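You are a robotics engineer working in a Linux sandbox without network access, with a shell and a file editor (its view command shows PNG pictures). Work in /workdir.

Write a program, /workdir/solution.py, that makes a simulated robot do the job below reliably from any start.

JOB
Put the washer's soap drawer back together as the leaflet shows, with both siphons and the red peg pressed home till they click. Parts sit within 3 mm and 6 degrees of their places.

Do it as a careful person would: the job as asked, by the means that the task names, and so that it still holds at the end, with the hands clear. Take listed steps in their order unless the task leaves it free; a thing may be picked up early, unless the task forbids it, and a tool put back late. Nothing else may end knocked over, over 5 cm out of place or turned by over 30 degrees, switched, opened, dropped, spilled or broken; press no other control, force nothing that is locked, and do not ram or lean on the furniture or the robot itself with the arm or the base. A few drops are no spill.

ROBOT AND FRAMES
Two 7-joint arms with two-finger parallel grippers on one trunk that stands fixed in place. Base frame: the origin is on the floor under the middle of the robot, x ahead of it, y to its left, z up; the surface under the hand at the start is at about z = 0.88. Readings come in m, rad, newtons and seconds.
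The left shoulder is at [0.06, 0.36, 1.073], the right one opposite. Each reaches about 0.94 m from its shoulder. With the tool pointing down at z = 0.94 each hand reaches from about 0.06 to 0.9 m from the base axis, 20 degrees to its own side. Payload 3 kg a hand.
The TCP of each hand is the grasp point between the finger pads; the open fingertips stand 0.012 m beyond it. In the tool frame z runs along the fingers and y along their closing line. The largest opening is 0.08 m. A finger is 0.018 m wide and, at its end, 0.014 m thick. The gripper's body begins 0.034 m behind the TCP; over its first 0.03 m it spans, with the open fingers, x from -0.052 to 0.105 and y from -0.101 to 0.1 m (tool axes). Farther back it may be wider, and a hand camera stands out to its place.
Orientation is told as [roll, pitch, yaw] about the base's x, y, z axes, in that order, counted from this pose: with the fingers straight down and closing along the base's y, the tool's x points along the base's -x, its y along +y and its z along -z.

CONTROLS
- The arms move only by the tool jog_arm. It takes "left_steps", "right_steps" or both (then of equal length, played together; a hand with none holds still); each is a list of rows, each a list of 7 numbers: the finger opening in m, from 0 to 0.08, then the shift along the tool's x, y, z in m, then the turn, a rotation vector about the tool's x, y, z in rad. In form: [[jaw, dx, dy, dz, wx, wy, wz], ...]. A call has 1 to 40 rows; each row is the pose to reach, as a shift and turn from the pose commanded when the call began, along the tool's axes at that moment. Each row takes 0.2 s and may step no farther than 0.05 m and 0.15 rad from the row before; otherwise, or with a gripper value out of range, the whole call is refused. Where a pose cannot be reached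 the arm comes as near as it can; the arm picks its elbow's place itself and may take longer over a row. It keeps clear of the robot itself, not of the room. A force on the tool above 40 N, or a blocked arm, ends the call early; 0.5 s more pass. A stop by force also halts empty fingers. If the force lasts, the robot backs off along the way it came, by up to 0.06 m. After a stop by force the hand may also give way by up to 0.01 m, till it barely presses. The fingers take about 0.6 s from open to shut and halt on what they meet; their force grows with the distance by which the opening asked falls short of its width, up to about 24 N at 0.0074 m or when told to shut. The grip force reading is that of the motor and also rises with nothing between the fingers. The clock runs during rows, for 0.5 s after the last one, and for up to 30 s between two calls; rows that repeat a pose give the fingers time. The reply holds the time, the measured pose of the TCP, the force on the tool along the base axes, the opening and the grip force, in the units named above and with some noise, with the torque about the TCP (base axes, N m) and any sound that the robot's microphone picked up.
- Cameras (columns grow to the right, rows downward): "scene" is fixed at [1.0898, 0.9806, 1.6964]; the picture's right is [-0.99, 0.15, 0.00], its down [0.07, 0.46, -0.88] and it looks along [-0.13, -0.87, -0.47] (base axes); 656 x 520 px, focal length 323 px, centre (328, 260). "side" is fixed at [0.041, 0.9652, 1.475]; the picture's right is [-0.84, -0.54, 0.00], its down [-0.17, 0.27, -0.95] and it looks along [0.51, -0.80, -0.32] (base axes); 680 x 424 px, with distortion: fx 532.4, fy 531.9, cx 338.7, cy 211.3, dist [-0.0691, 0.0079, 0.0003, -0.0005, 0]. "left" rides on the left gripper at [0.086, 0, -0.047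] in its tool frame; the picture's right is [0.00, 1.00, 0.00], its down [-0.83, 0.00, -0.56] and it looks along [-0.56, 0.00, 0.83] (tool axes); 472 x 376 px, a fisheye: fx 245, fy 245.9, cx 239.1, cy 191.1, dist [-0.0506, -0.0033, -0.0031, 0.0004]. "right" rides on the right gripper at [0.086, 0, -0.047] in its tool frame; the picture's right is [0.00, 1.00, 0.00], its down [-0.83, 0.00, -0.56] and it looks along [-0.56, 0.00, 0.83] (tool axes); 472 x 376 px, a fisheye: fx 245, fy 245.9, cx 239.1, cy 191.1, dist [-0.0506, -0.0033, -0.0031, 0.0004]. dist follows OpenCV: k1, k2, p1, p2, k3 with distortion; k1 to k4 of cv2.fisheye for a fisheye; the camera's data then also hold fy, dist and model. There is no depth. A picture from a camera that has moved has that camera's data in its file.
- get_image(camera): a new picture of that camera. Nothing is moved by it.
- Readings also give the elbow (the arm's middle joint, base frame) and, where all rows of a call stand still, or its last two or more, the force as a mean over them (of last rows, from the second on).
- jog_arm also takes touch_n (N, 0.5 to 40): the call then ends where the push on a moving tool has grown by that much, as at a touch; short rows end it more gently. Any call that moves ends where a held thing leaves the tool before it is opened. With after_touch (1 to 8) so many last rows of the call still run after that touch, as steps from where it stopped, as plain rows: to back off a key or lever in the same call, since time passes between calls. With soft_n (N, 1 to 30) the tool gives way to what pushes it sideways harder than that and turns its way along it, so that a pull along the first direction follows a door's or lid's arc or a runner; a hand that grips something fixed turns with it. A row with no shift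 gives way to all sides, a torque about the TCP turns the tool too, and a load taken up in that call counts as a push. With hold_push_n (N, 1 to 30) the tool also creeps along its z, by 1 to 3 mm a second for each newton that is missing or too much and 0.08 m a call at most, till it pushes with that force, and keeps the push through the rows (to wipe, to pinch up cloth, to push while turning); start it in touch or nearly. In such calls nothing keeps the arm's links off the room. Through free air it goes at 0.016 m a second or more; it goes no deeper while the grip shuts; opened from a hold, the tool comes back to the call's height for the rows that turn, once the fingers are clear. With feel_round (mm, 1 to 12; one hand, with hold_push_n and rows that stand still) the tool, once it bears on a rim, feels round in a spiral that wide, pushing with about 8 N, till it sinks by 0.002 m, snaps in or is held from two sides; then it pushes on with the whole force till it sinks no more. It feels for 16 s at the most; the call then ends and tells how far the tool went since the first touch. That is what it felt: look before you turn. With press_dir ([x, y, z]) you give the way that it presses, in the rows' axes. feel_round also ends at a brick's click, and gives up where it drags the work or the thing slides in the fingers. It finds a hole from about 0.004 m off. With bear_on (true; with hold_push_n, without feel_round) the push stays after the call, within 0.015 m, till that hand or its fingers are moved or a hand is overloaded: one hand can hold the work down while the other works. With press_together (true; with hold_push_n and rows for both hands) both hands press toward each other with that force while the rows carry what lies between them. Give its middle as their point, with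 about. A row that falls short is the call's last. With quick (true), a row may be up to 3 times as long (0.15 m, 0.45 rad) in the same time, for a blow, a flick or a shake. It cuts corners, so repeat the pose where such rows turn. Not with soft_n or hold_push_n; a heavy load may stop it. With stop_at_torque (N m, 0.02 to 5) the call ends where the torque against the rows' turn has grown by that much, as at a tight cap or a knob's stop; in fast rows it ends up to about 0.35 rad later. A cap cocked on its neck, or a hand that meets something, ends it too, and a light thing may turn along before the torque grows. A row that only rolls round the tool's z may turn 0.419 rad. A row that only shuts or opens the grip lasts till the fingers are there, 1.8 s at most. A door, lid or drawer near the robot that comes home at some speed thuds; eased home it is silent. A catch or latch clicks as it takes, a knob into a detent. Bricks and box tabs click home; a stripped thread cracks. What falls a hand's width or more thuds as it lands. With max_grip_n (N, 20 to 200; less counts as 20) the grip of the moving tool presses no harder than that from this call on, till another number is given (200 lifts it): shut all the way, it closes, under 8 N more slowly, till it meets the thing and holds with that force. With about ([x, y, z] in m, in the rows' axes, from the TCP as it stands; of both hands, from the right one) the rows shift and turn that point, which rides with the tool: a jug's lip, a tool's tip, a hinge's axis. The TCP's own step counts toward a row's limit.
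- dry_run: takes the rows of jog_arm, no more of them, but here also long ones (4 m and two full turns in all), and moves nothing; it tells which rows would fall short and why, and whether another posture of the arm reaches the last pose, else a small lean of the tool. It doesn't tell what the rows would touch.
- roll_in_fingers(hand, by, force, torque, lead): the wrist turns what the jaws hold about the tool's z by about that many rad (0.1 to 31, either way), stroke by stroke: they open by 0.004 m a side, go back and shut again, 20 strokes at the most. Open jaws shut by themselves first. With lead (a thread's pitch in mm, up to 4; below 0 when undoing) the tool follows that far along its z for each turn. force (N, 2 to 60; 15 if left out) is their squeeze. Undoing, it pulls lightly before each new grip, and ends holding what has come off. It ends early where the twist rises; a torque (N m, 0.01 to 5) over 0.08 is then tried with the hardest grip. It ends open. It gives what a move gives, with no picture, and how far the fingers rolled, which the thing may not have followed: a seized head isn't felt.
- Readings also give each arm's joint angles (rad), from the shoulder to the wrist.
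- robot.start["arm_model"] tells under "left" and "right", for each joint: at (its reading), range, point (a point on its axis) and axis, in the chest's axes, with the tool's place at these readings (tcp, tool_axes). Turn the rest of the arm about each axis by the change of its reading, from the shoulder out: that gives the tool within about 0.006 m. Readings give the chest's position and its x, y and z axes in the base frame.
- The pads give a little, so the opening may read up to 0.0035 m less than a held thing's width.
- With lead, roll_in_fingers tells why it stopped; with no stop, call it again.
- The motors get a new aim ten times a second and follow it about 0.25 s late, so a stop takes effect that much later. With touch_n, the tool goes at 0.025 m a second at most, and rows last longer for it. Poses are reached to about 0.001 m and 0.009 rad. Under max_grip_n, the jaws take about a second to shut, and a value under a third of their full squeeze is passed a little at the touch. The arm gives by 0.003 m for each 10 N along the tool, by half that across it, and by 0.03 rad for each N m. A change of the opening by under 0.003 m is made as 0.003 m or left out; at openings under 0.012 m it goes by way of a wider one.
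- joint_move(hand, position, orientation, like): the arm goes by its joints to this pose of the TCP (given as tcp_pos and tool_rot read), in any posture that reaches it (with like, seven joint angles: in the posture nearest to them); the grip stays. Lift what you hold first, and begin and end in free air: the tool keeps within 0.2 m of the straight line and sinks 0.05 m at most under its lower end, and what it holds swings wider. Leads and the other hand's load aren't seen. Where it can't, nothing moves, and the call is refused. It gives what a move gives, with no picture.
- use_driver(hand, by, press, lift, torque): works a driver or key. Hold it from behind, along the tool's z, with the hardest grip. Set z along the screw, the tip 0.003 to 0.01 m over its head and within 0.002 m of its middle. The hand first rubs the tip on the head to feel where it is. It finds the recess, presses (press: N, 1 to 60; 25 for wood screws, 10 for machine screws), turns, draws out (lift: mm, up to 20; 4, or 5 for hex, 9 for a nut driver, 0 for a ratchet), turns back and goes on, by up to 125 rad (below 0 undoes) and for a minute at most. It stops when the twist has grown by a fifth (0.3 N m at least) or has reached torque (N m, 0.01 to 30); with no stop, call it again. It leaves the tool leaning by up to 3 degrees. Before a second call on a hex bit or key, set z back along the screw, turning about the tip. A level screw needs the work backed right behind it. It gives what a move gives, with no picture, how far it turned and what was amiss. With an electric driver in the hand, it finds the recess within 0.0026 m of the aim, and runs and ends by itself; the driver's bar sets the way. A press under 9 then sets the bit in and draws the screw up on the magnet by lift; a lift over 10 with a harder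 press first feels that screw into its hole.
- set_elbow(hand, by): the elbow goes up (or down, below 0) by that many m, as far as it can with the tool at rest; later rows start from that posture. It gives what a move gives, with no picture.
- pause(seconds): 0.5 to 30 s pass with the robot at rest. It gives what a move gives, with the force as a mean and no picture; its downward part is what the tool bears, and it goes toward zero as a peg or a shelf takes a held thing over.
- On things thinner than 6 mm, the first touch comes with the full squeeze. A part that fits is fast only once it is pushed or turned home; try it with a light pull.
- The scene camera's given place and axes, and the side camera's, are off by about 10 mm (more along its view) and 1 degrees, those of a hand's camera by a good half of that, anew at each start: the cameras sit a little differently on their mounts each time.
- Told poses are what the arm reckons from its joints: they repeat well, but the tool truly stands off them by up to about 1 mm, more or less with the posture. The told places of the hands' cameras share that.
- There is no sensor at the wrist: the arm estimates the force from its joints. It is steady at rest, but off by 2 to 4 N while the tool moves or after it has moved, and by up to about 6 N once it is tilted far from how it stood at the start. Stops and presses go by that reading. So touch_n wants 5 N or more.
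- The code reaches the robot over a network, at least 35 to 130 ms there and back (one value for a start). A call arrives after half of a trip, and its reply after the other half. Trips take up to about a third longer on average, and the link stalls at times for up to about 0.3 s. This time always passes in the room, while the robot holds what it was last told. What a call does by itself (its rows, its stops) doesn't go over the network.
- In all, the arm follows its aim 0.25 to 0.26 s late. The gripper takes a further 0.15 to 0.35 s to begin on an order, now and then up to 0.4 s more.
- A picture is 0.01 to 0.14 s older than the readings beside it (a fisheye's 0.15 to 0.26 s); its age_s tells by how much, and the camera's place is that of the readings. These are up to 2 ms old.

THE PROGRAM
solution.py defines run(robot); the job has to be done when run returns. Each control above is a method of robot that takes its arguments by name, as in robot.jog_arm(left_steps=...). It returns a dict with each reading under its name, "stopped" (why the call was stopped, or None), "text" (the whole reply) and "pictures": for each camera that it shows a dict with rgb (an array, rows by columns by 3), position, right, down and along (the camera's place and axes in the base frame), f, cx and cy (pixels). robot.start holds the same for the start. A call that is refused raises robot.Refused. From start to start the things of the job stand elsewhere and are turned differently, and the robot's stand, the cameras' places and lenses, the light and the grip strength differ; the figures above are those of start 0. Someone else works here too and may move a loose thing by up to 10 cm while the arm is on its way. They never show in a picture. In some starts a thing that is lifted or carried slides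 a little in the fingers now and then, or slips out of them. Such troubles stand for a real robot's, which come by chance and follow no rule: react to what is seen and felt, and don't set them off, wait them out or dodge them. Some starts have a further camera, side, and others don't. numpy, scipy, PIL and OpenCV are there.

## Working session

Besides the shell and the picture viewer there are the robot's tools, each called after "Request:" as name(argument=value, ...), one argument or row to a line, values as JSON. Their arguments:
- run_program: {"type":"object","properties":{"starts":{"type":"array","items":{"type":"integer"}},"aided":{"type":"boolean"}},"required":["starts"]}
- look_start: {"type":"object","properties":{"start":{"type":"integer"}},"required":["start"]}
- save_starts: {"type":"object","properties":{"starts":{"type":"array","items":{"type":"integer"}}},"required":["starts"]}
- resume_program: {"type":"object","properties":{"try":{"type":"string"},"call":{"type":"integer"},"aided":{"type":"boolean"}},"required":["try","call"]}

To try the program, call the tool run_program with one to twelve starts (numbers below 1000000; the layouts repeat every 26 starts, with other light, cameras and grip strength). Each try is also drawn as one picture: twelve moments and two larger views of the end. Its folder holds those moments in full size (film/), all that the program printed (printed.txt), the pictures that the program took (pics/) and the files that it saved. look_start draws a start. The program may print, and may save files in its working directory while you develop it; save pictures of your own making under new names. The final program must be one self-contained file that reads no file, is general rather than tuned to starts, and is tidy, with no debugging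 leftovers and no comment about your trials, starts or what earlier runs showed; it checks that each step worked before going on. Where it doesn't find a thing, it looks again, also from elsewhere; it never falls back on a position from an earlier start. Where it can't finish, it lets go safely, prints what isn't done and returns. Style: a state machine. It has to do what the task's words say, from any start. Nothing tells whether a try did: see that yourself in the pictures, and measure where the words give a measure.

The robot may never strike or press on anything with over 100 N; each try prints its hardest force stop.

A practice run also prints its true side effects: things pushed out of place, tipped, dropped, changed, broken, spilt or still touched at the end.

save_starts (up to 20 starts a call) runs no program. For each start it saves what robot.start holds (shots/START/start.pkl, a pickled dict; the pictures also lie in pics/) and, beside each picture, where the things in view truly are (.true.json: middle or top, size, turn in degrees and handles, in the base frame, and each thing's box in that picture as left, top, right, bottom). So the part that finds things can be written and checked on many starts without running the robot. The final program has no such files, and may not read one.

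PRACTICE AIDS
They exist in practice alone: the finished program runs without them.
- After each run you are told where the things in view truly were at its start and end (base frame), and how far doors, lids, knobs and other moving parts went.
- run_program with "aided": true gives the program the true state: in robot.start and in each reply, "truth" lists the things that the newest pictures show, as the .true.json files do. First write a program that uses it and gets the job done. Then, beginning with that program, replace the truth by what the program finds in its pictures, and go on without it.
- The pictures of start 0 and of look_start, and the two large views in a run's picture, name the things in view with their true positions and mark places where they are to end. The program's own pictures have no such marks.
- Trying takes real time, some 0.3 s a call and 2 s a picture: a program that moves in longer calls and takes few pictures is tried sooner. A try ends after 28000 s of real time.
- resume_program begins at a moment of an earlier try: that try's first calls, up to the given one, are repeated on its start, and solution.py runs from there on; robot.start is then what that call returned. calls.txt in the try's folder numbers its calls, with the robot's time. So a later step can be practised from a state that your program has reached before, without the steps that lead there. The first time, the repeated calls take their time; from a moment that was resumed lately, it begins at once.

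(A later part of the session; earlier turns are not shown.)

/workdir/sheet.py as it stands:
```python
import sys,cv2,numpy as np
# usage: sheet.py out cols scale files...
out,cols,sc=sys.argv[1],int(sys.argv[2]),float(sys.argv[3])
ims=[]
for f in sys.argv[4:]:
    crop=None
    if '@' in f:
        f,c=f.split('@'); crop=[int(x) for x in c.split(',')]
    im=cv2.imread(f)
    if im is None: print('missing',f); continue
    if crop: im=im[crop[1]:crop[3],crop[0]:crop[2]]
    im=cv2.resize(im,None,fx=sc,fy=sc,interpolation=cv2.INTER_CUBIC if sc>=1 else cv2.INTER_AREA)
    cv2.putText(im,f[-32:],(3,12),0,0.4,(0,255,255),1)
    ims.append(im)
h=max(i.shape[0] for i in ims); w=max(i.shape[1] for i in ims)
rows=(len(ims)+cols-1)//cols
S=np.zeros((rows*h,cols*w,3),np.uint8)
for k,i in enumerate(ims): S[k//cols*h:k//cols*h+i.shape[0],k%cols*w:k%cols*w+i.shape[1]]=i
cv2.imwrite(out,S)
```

View /workdir/v/a.png

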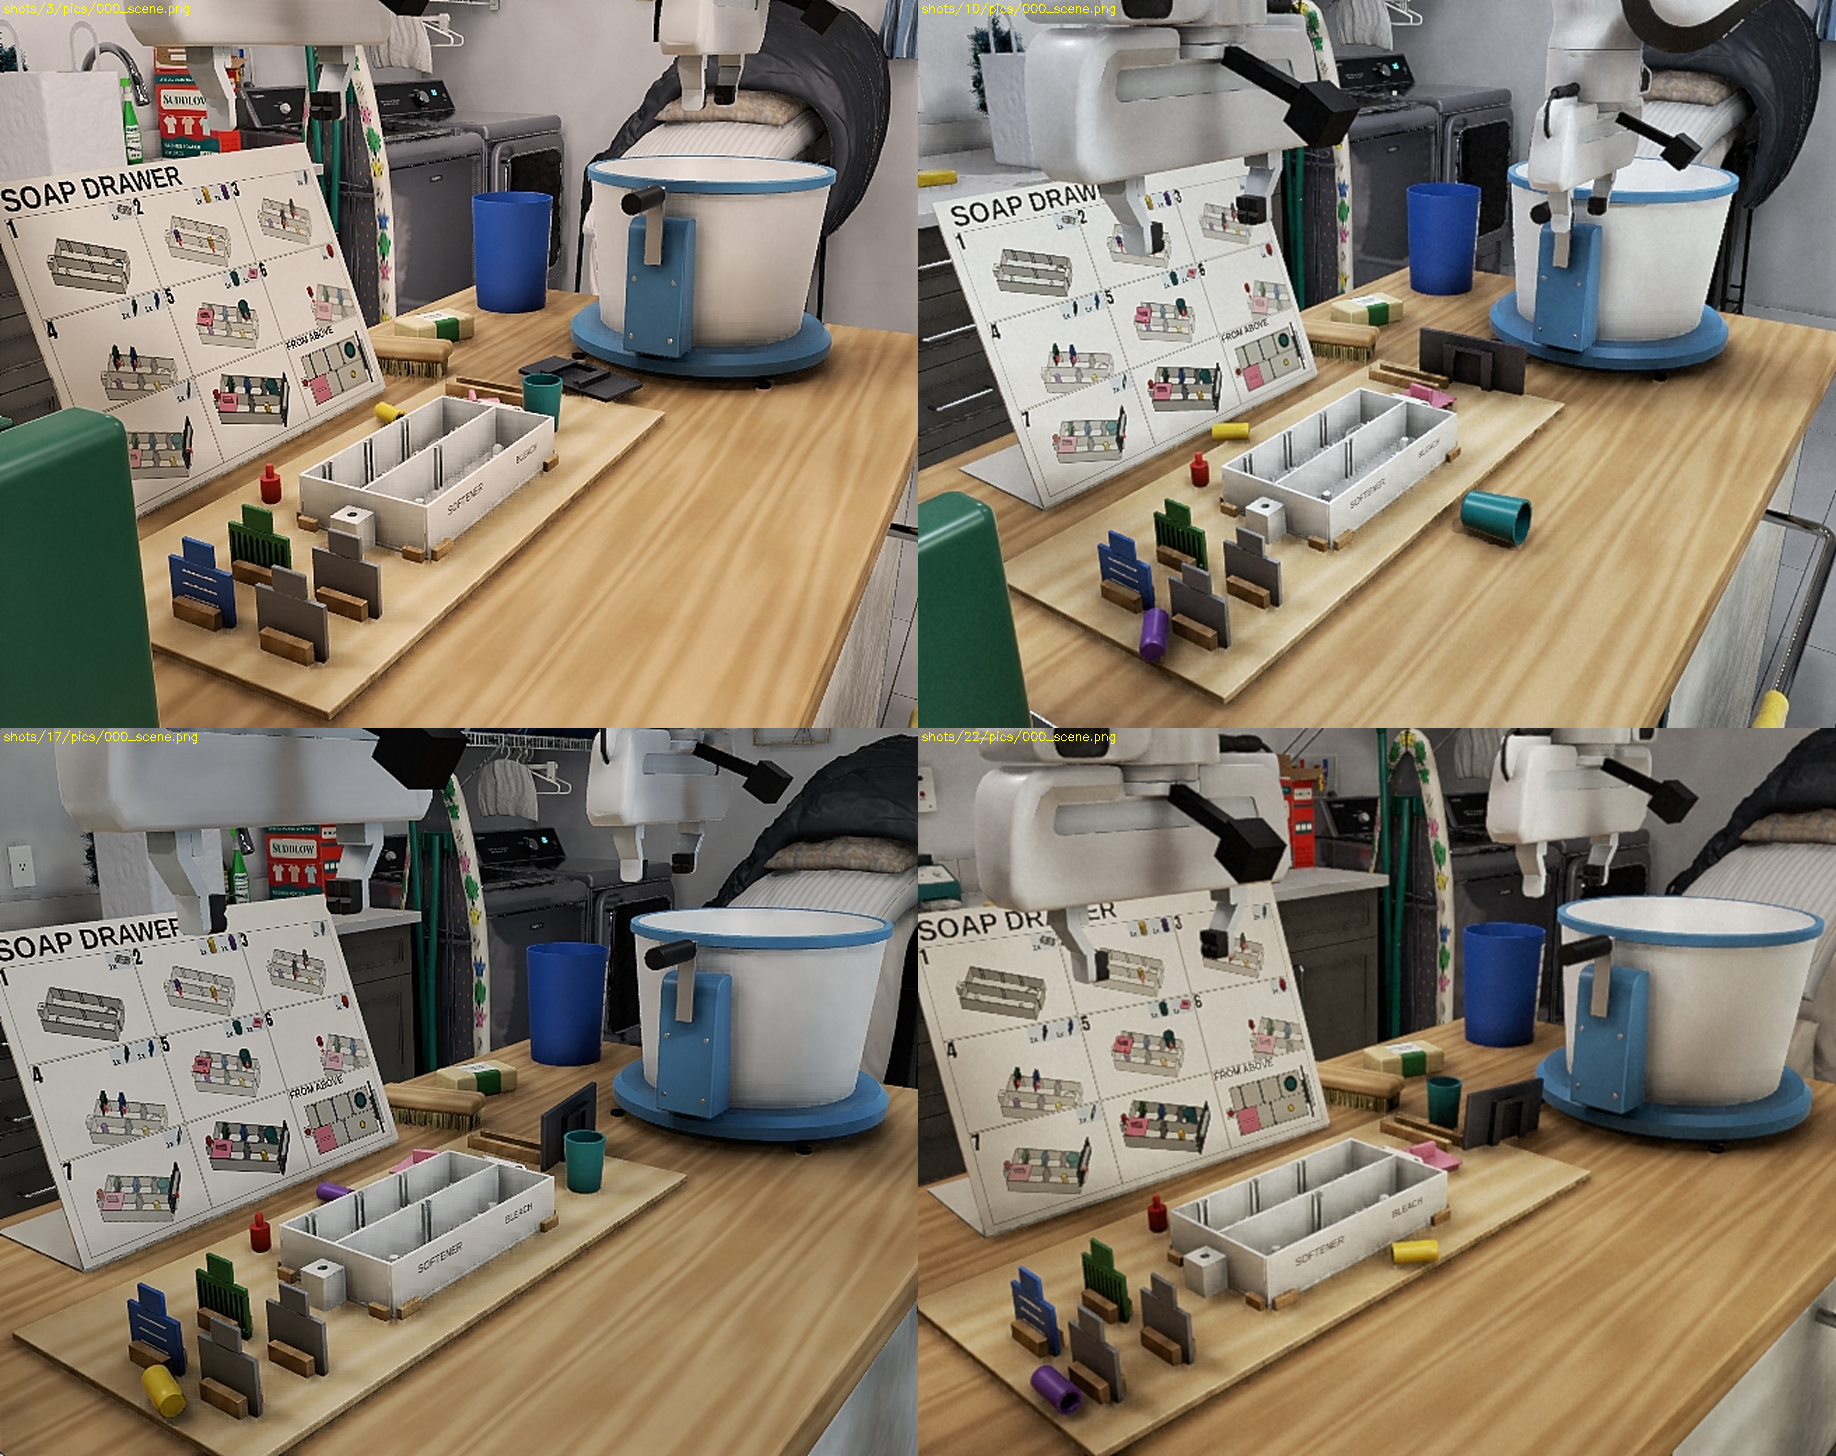

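View /workdir/v/b.png

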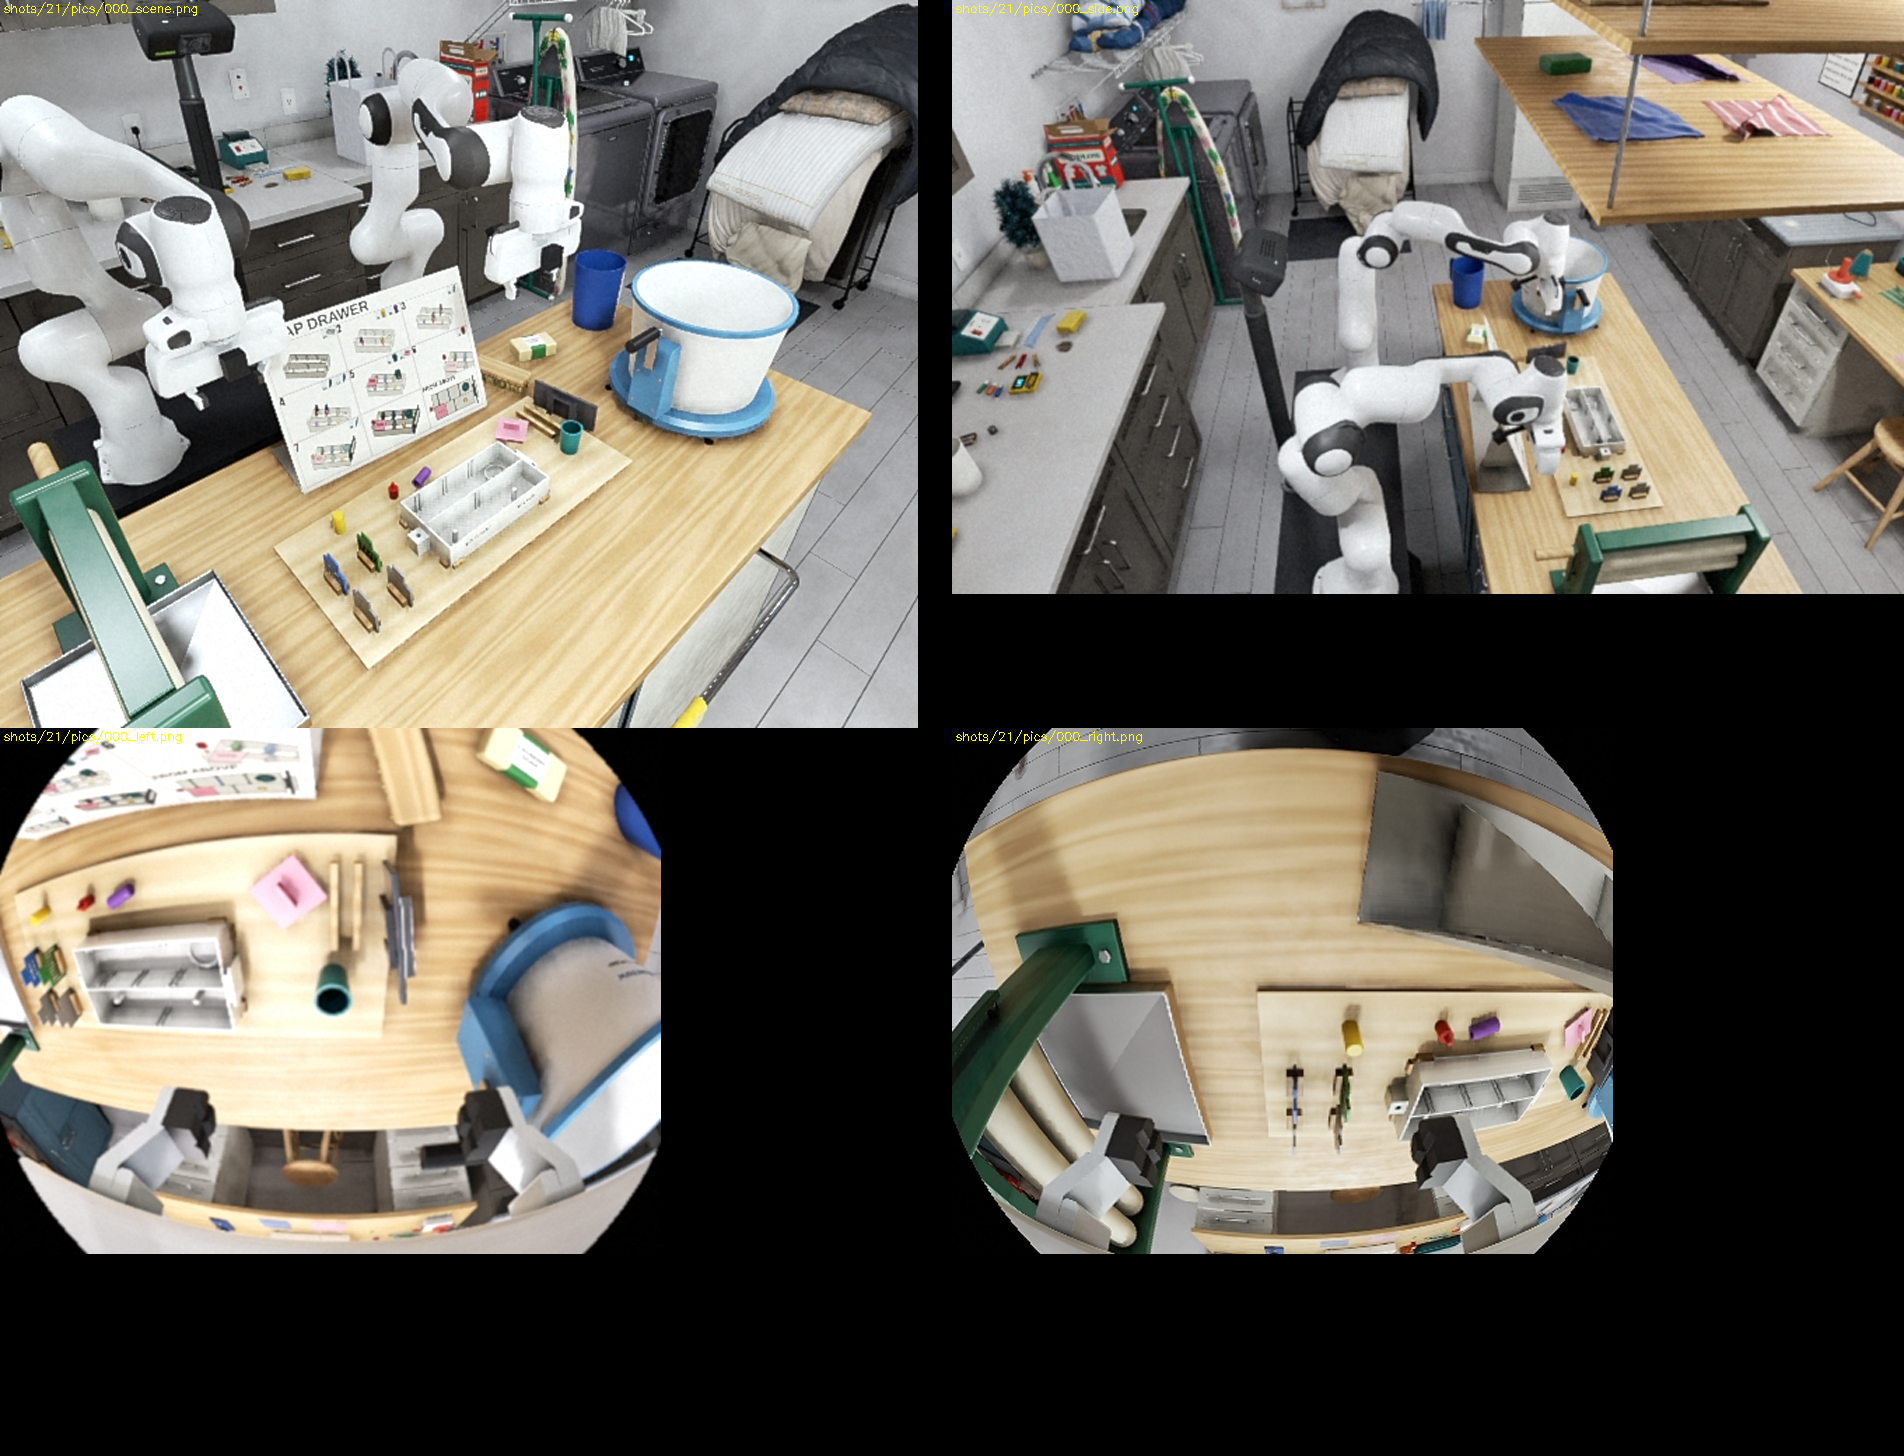

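```bash
cd /workdir; mkdir -p dev; cat > dev/lib0.py <<'E'
import numpy as np, math, json, pickle, time
from scipy.spatial.transform import Rotation as Rot
R0=np.diag([-1.,1.,-1.])
def rot(rpy): return Rot.from_euler('xyz',rpy).as_matrix()@R0
def rpy(R): return Rot.from_matrix(R@R0).as_euler('xyz')
class B:
    def __init__(s,robot):
        s.r=robot; s.last=robot.start
        s.jaw={h:min(0.08,robot.start[h+'_gripper_width']) for h in('left','right')}
    def pose(s,h): return np.array(s.last[h+'_tcp_pos']),rot(s.last[h+'_tool_rot'])
    def go(s,h,p=None,R=None,jaw=None,v=0.04,w=0.13,hold=1,**kw):
        p0,Ra=s.pose(h)
        p=p0 if p is None else np.array(p,float); R=Ra if R is None else R
        if jaw is not None: s.jaw[h]=jaw
        d=Ra.T@(p-p0); rv=Rot.from_matrix(Ra.T@R).as_rotvec()
        n=max(1,math.ceil(np.linalg.norm(d)/v),math.ceil(np.linalg.norm(rv)/w))
        m=min(n,40-hold)
        rows=[[s.jaw[h],*(d*k/n),*(rv*k/n)] for k in range(1,m+1)]
        rows+= [rows[-1]]*hold
        s.last=s.r.jog_arm(**{h+'_steps':[[float(x) for x in r] for r in rows]},**kw)
        if s.last['stopped']: print('STOP',h,s.last['stopped'])
        elif m<n: return s.go(h,p,R,jaw,v,w,hold,**kw)
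        return s.last
    def cam(s,h,target,dist,r):
        R=rot(r); al=R@np.array([-0.562,0,0.827])
        c=np.array(target)-al*dist
        s.go(h,c-R@np.array([0.086,0,-0.047]),R)
        return s.pic(h)
    def pic(s,c):
        s.last=s.r.get_image(camera=c); return s.last['pictures'][c]
E
cat dev/lib0.py > solution.py; cat >> solution.py <<'E'
def run(robot):
    b=B(robot)
    print(robot.start.get('truth'))
    r=b.go('right',[0.5,-0.4,1.25]); print(r['text'], r.keys(), list(r.get('pictures',{}).keys()))
    b.go('left',[0.6,0.1,1.2])
    for z,x in ((1.12,0.97),(1.03,0.935),(0.94,0.895)):
        for y in (0.13,0,-0.13):
            b.cam('left',[x,y,z+0.01],0.17,[0,-0.55,0])
    print(b.last['text'], b.last.keys())
    b.go('left',[0.65,0.0,1.15],rot([0,0,0]))
    for y in (0.13,0.05,-0.05,-0.12):
        b.cam('left',[0.655,y,0.9],0.19,[0,0.3,0])
    for y in (0.09,0.0,-0.09):
        b.cam('left',[0.655,y,0.9],0.17,[0,0.,0])
E
```

```text
(no output)
```

Request:
run_program(
  starts=[0],
  aided=true,
)

```text
start 0: the program crashed; ended at 6 s after 4 calls; force stops 0; side effects: none; picture: runs/004_start0/film.png
truly, at the start (base frame, m): divider middle [0.605, 0.26, 0.919], turned -90.0 degrees; divider middle [0.605, 0.2, 0.919], turned -90.0 degrees; liquid gate middle [0.685, 0.26, 0.919], turned -90.0 degrees; fluff sieve middle [0.685, 0.2, 0.919], turned -90.0 degrees; softener cover middle [0.765, -0.105, 0.902], turned -90.0 degrees; measuring beaker middle [0.731, -0.186, 0.916], turned -109.0 degrees; drawer front middle [0.735, -0.253, 0.921], turned -90.0 degrees; softener siphon middle [0.763, -0.013, 0.898], turned -47.0 degrees; bleach siphon middle [0.646, 0.229, 0.898], turned 25.0 degrees; release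 peg middle [0.77, 0.09, 0.906], turned -90.0 degrees; crank washer crank middle [0.6, -0.36, 1.099], turned to -0.0 degrees (shut 0.0, open 360.0); wringer top roller middle [0.68, 0.52, 1.079], turned to -0.0 degrees (shut 0.0, open 360.0); wringer crank middle [0.695, 0.52, 1.025], turned to 0.0 degrees (shut 0.0, open 360.0); dispenser body middle [0.655, 0.008, 0.912], turned -90.0 degrees; drawer board middle [0.68, 0.0, 0.891], turned -90.0 degrees; crank washer middle [0.6, -0.572, 1.0], turned 90.0 degrees
truly, at the end (base frame, m): divider middle [0.605, 0.26, 0.919], turned -90.0 degrees; divider middle [0.605, 0.2, 0.919], turned -90.0 degrees; liquid gate middle [0.685, 0.26, 0.919], turned -90.0 degrees; fluff sieve middle [0.685, 0.2, 0.919], turned -90.0 degrees; softener cover middle [0.765, -0.105, 0.902], turned -90.0 degrees; measuring beaker middle [0.731, -0.186, 0.916], turned -109.0 degrees; drawer front middle [0.735, -0.253, 0.921], turned -90.0 degrees; softener siphon middle [0.763, -0.013, 0.898], turned -47.0 degrees; bleach siphon middle [0.646, 0.229, 0.898], turned 25.0 degrees; release peg middle [0.77, 0.09, 0.906], turned -90.0 degrees; crank washer crank middle [0.6, -0.36, 1.099], turned to -0.0 degrees (shut 0.0, open 360.0); drawer leaflet middle [0.938, -0.021, 1.023], turned -93.0 degrees; crank washer middle [0.6, -0.572, 1.0], turned 90.0 degrees; crank washer paddle middle [0.6, -0.58, 0.932], turned to -0.0 degrees (shut 0.0, open 360.0); dispenser body middle [0.655, 0.008, 0.912], turned -90.0 degrees; drawer board middle [0.68, 0.0, 0.891], turned -90.0 degrees
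truly, parts that move: crank washer crank turns from 0 (shut) to 360 (open) degrees: -0 at the start, -0 to -0 on the way, -0 at the end; wringer top roller turns from 0 (shut) to 360 (open) degrees: -0 at the start, -0 to -0 on the way, -0 at the end; wringer crank turns from 0 (shut) to 360 (open) degrees: 0 at the start, 0 to 0 on the way, 0 at the end; crank washer paddle turns from 0 (shut) to 360 (open) degrees: -0 at the start, -0 to -0 on the way, -0 at the end
': [0.0, 360.0]}, {'name': 'dispenser body', 'centre': [0.655, 0.008, 0.912], 'size': [0.258, 0.126, 0.046], 'yaw': -90.0, 'tilt': 0, 'foot_top_z': [0.889, 0.935]}, {'name': 'drawer board', 'centre': [0.68, 0.0, 0.891], 'size': [0.6, 0.27, 0.023], 'yaw': -90.0, 'tilt': 0, 'foot_top_z': [0.88, 0.903]}, {'name': 'crank washer', 'centre': [0.6, -0.572, 1.0], 'size': [0.355, 0.34, 0.241], 'yaw': 90.0, 'tilt': 0, 'foot_top_z': [0.88, 1.12]}]
clock: 2.0
left_tcp_pos: [0.5726, 0.2445, 1.1681]
left_tool_rot: [0.0, 0.0, 0.0]
left_contact_force: [0.4, -0.2, -0.5]
left_ft_torque: [0.08, 0.05, 0.01]
left_gripper_width: 0.0799
left_finger_force: 0.1
left_joint angles: [0.106, -0.117, 0.108, 1.953, 0.012, 1.306, 0.211]
left_elbow: [0.1039, 0.346, 1.3959]
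right_tcp_pos: [0.4997, -0.4002, 1.2501]
right_tool_rot: [0.002, 0.0, 0.0]
right_contact_force: [0.0, 0.0, 1.0]
right_ft_torque: [0.3, 0.11, 0.05]
right_gripper_width: 0.0799
right_finger_force: 0.0
right_joint angles: [0.026, -0.365, -0.094, 1.993, -0.033, 1.51, -0.061]
right_elbow: [0.0239, -0.3691, 1.3978]
right joints allow a turn about the tool's z of: [2.269, -4.538]
chest position: [-0.0002, -0.0001, 1.0729]
chest axes: [[1.0, -0.0001, 0.0001], [0.0001, 1.0, 0.0], [-0.0001, 0.0, 1.0]] dict_keys(['stopped', 'text', 'clock', 'left_tcp_pos', 'left_tool_rot', 'left_contact_force', 'left_ft_torque', 'left_gripper_width', 'left_finger_force', 'left_joint angles', 'left_elbow', 'right_tcp_pos', 'right_tool_rot', 'right_contact_force', 'right_ft_torque', 'right_gripper_width', 'right_finger_force', 'right_joint angles', 'right_elbow', "right joints allow a turn about the tool's z of", 'chest position', 'chest axes', 'truth', 'pictures']) []
Traceback (most recent call last):
  File "solution.py", line 38, in run
    b.cam('left',[x,y,z+0.01],0.17,[0,-0.55,0])
    ~~~~~^^^^^^^^^^^^^^^^^^^^^^^^^^^^^^^^^^^^^^
  File "solution.py", line 27, in cam
    s.go(h,c-R@np.array([0.086,0,-0.047]),R)
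    ~~~~^^^^^^^^^^^^^^^^^^^^^^^^^^^^^^^^^^^^
  File "solution.py", line 12, in go
    p0,Ra=s.pose(h)
          ~~~~~~^^^
  File "solution.py", line 10, in pose
    def pose(s,h): return np.array(s.last[h+'_tcp_pos']),rot(s.last[h+'_tool_rot'])
                                   ~~~~~~^^^^^^^^^^^^^^
KeyError: 'left_tcp_pos'
```

```bash
cd /workdir; sed -i "s/s.last=s.r.get_image(camera=c); return s.last\['pictures'\]\[c\]/s.lastpic=s.r.get_image(camera=c); return s.lastpic['pictures'][c]/" dev/lib0.py solution.py; sed -i "s/print(b.last\['text'\], b.last.keys())/print(b.lastpic['text'], b.lastpic.keys())/; /print(robot.start.get/d; s/; print(r\['text'\].*//" solution.py
```

```text
(no output)
```

Request:
run_program(
  starts=[0],
  aided=true,
)

```text
start 0: the program ran to its end; ended at 30 s after 35 calls; force stops 0; side effects: none; picture: runs/005_start0/film.png
truly, at the start (base frame, m): divider middle [0.605, 0.26, 0.919], turned -90.0 degrees; divider middle [0.605, 0.2, 0.919], turned -90.0 degrees; liquid gate middle [0.685, 0.26, 0.919], turned -90.0 degrees; fluff sieve middle [0.685, 0.2, 0.919], turned -90.0 degrees; softener cover middle [0.765, -0.105, 0.902], turned -90.0 degrees; measuring beaker middle [0.731, -0.186, 0.916], turned -109.0 degrees; drawer front middle [0.735, -0.253, 0.921], turned -90.0 degrees; softener siphon middle [0.763, -0.013, 0.898], turned -47.0 degrees; bleach siphon middle [0.646, 0.229, 0.898], turned 25.0 degrees; release peg middle [0.77, 0.09, 0.906], turned -90.0 degrees; crank washer crank middle [0.6, -0.36, 1.099], turned to -0.0 degrees (shut 0.0, open 360.0); wringer top roller middle [0.68, 0.52, 1.079], turned to -0.0 degrees (shut 0.0, open 360.0); wringer crank middle [0.695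, 0.52, 1.025], turned to 0.0 degrees (shut 0.0, open 360.0); dispenser body middle [0.655, 0.008, 0.912], turned -90.0 degrees; drawer board middle [0.68, 0.0, 0.891], turned -90.0 degrees; crank washer middle [0.6, -0.572, 1.0], turned 90.0 degrees
truly, at the end (base frame, m): divider middle [0.605, 0.26, 0.919], turned -90.0 degrees; divider middle [0.605, 0.2, 0.919], turned -90.0 degrees; liquid gate middle [0.685, 0.26, 0.919], turned -90.0 degrees; fluff sieve middle [0.685, 0.2, 0.919], turned -90.0 degrees; softener cover middle [0.765, -0.105, 0.902], turned -90.0 degrees; measuring beaker middle [0.731, -0.186, 0.916], turned -109.0 degrees; drawer front middle [0.735, -0.253, 0.921], turned -90.0 degrees; softener siphon middle [0.763, -0.013, 0.898], turned -47.0 degrees; bleach siphon middle [0.646, 0.229, 0.898], turned 25.0 degrees; release peg middle [0.77, 0.09, 0.906], turned -90.0 degrees; dispenser body middle [0.655, 0.008, 0.912], turned -90.0 degrees; drawer board middle [0.68, 0.0, 0.891], turned -90.0 degrees; crank washer crank middle [0.6, -0.36, 1.099], turned to -0.0 degrees (shut 0.0, open 360.0); drawer leaflet middle [0.938, -0.021, 1.023], turned -93.0 degrees; scrubbing brush middle [0.9, -0.3, 0.9], turned -165.0 degrees; crank washer middle [0.6, -0.572, 1.0], turned 90.0 degrees
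truly, parts that move: crank washer crank turns from 0 (shut) to 360 (open) degrees: -0 at the start, -0 to -0 on the way, -0 at the end; wringer top roller turns from 0 (shut) to 360 (open) degrees: -0 at the start, -0 to -0 on the way, -0 at the end; wringer crank turns from 0 (shut) to 360 (open) degrees: 0 at the start, 0 to 0 on the way, 0 at the end; island cupboard drawer slides from 0 (shut) to 420 (open) mm: 0 at the start, 0 to 0 on the way, 0 at the end
taken dict_keys(['stopped', 'text', 'taken', 'truth', 'pictures'])
```

```bash
cd /workdir; ls runs/005_start0 runs/005_start0/*/; head -8 runs/005_start0/calls.txt | cut -c1-400; cat > rect.py <<'E'
import cv2,numpy as np,json,glob
def load(f):
    c=json.load(open(f[:-4]+'.json')); c['rgb']=cv2.imread(f)[:,:,::-1].copy(); return c
def proj(c,P):
    Rm=np.array([c['right'],c['down'],c['along']]); q=(P-np.array(c['position']))@Rm.T
    if c.get('model')=='fisheye':
        r=np.hypot(q[...,0],q[...,1])+1e-12; th=np.arctan2(r,q[...,2]); k=c['dist']; t2=th*th
        td=th*(1+t2*(k[0]+t2*(k[1]+t2*(k[2]+t2*k[3]))))
        return np.stack([c['cx']+c['f']*td*q[...,0]/r,c['cy']+c['fy']*td*q[...,1]/r],-1)
    return np.stack([c['cx']+c['f']*q[...,0]/q[...,2],c['cy']+c['f']*q[...,1]/q[...,2]],-1)
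def plane(c,o,u,v,w,h,res):
    a,b=np.meshgrid((np.arange(int(w/res))+.5)*res-w/2,(np.arange(int(h/res))+.5)*res-h/2)
    P=np.array(o)+a[...,None]*np.array(u)+b[...,None]*np.array(v)
    uv=proj(c,P).astype(np.float32)
    return cv2.remap(c['rgb'],uv[...,0],uv[...,1],cv2.INTER_CUBIC)
E
python3 sheet.py v/a.png 3 1.3 $(ls runs/005_start0/pics/*left.png | sed -n '2,10p')
```

```text
runs/005_start0:
calls.txt
film
film.png
pics
printed.txt
solution.py

runs/005_start0/film/:
00_0s.png
01_6s.png
02_6s.png
03_11s.png
04_11s.png
05_17s.png
06_17s.png
07_23s.png
08_23s.png
09_29s.png
10_29s.png
11_30s.png

runs/005_start0/pics/:
000_left.json
000_left.png
000_right.json
000_right.png
000_scene.json
000_scene.png
000_side.json
000_side.png
005_left.json
005_left.png
007_left.json
007_left.png
009_left.json
009_left.png
011_left.json
011_left.png
013_left.json
013_left.png
016_left.json
016_left.png
018_left.json
018_left.png
020_left.json
020_left.png
023_left.json
023_left.png
026_left.json
026_left.png
029_left.json
029_left.png
031_left.json
031_left.png
033_left.json
033_left.png
035_left.json
035_left.png
038_left.json
038_left.png
040_left.json
040_left.png
1 2.0 s jog_arm
2 3.7 s jog_arm
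3 6.0 s jog_arm
4 6.0 s get_image
5 7.0 s jog_arm
6 7.1 s get_image
7 8.0 s jog_arm
8 8.0 s get_image
```

View /workdir/v/a.png

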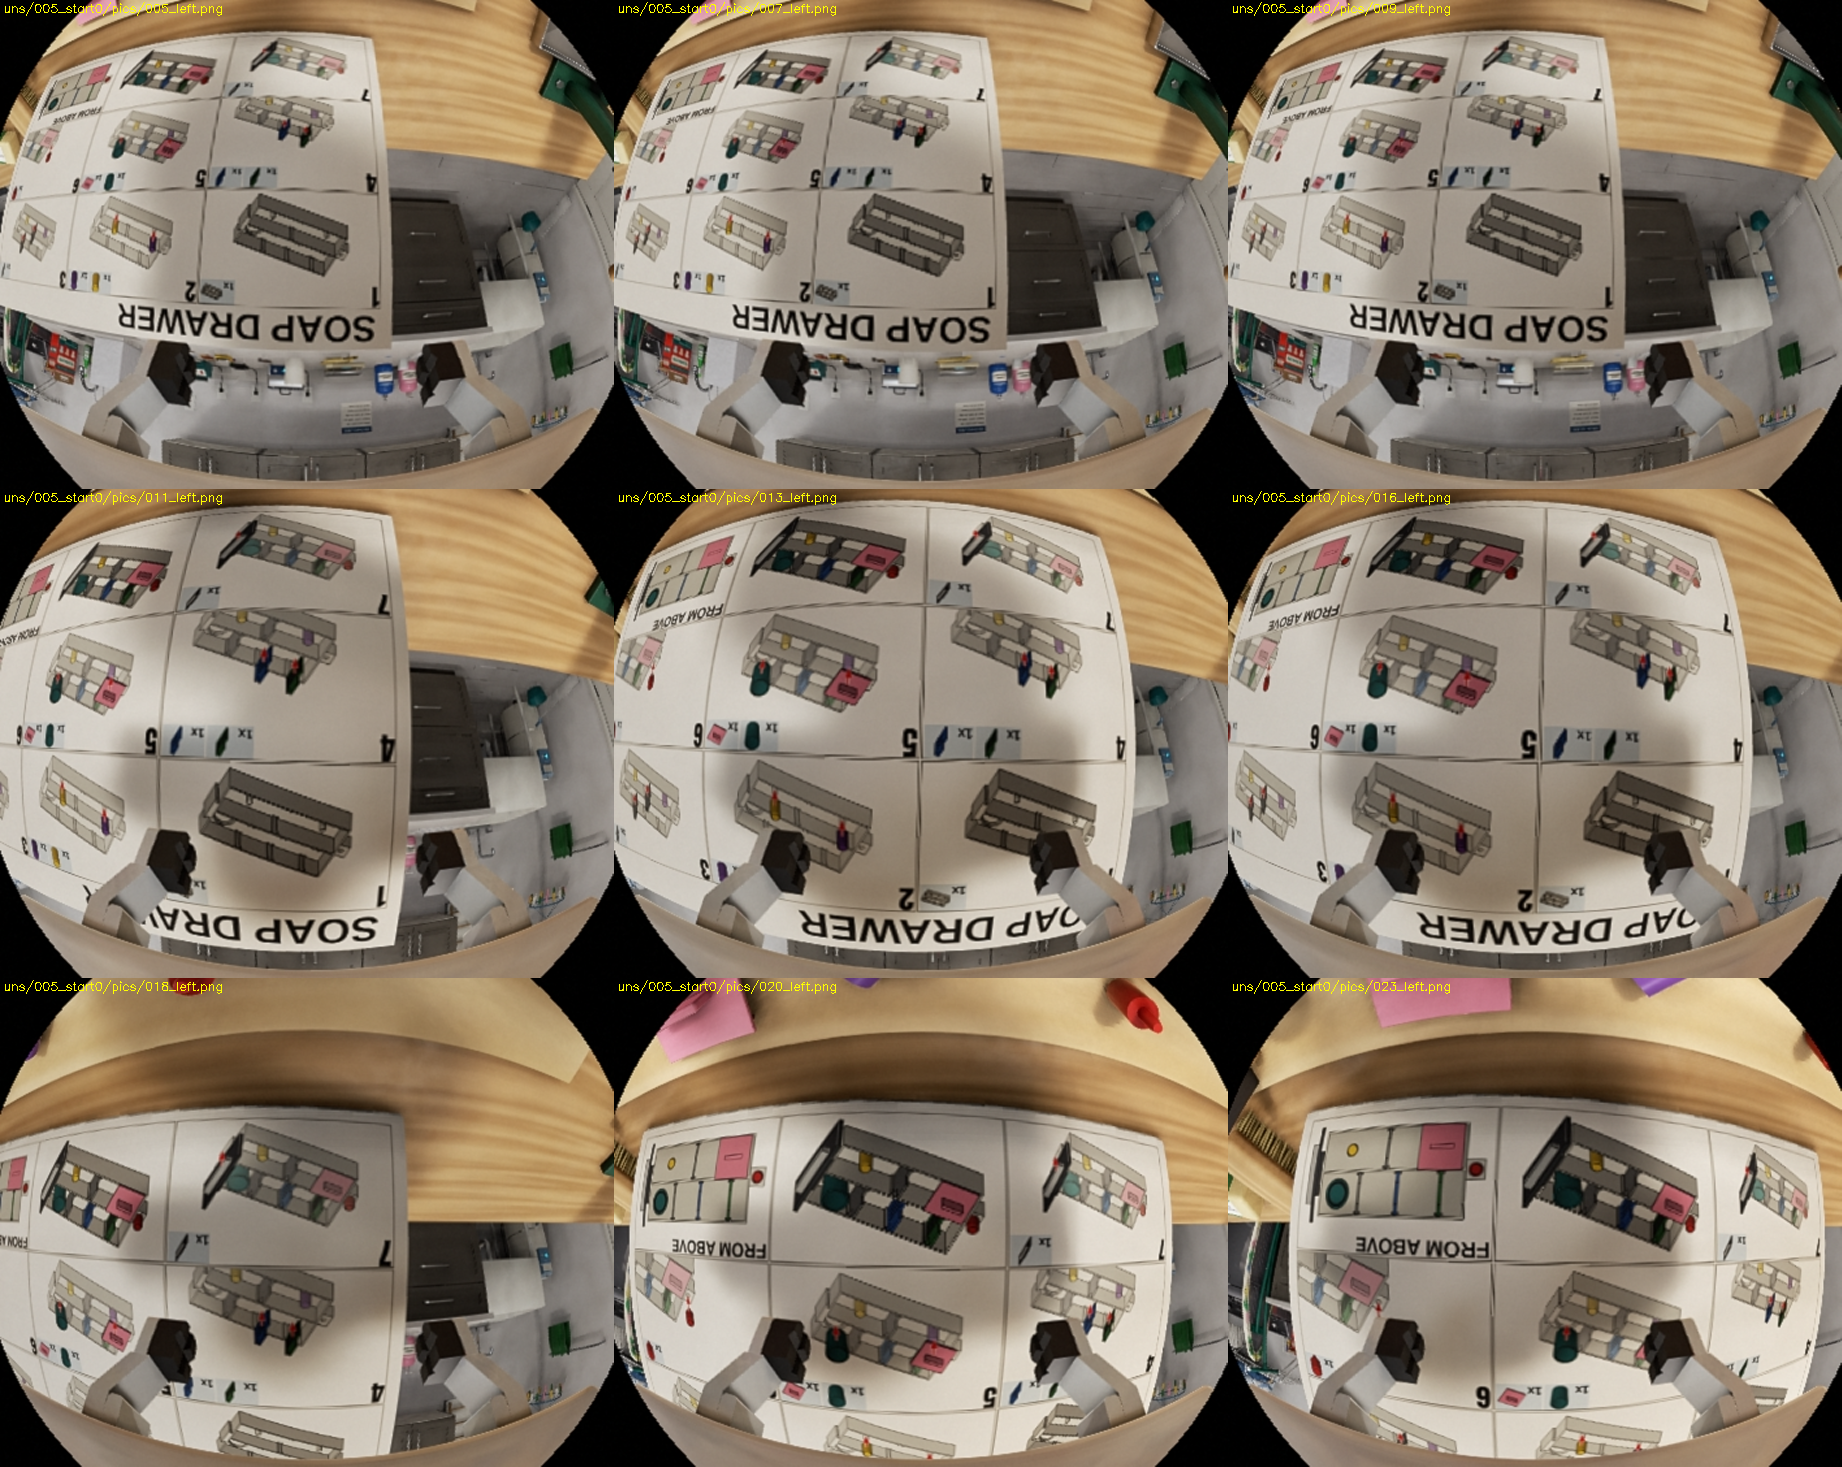

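```bash
cd /workdir; python3 - <<'E'
from rect import *
a=np.radians(-3); n=np.array([np.cos(a),np.sin(a),0]); u=np.array([np.sin(a),-np.cos(a),0])
t=np.radians(19)
v=-(np.cos(t)*np.array([0,0,1])+np.sin(t)*n)
o=np.array([0.918,-0.02,1.023])
ims=[]
for k in (16,23):
    c=load(f'runs/005_start0/pics/{k:03d}_left.png')
    ims.append(plane(c,o,u,v,0.46,0.32,0.0004))
cv2.imwrite('v/a.png',np.vstack([ims[0],ims[1][300:]])[:,:,::-1])
E
python3 sheet.py v/b.png 3 1.4 $(ls runs/005_start0/pics/*left.png | sed -n '11,17p')
```

```text
(no output)
```

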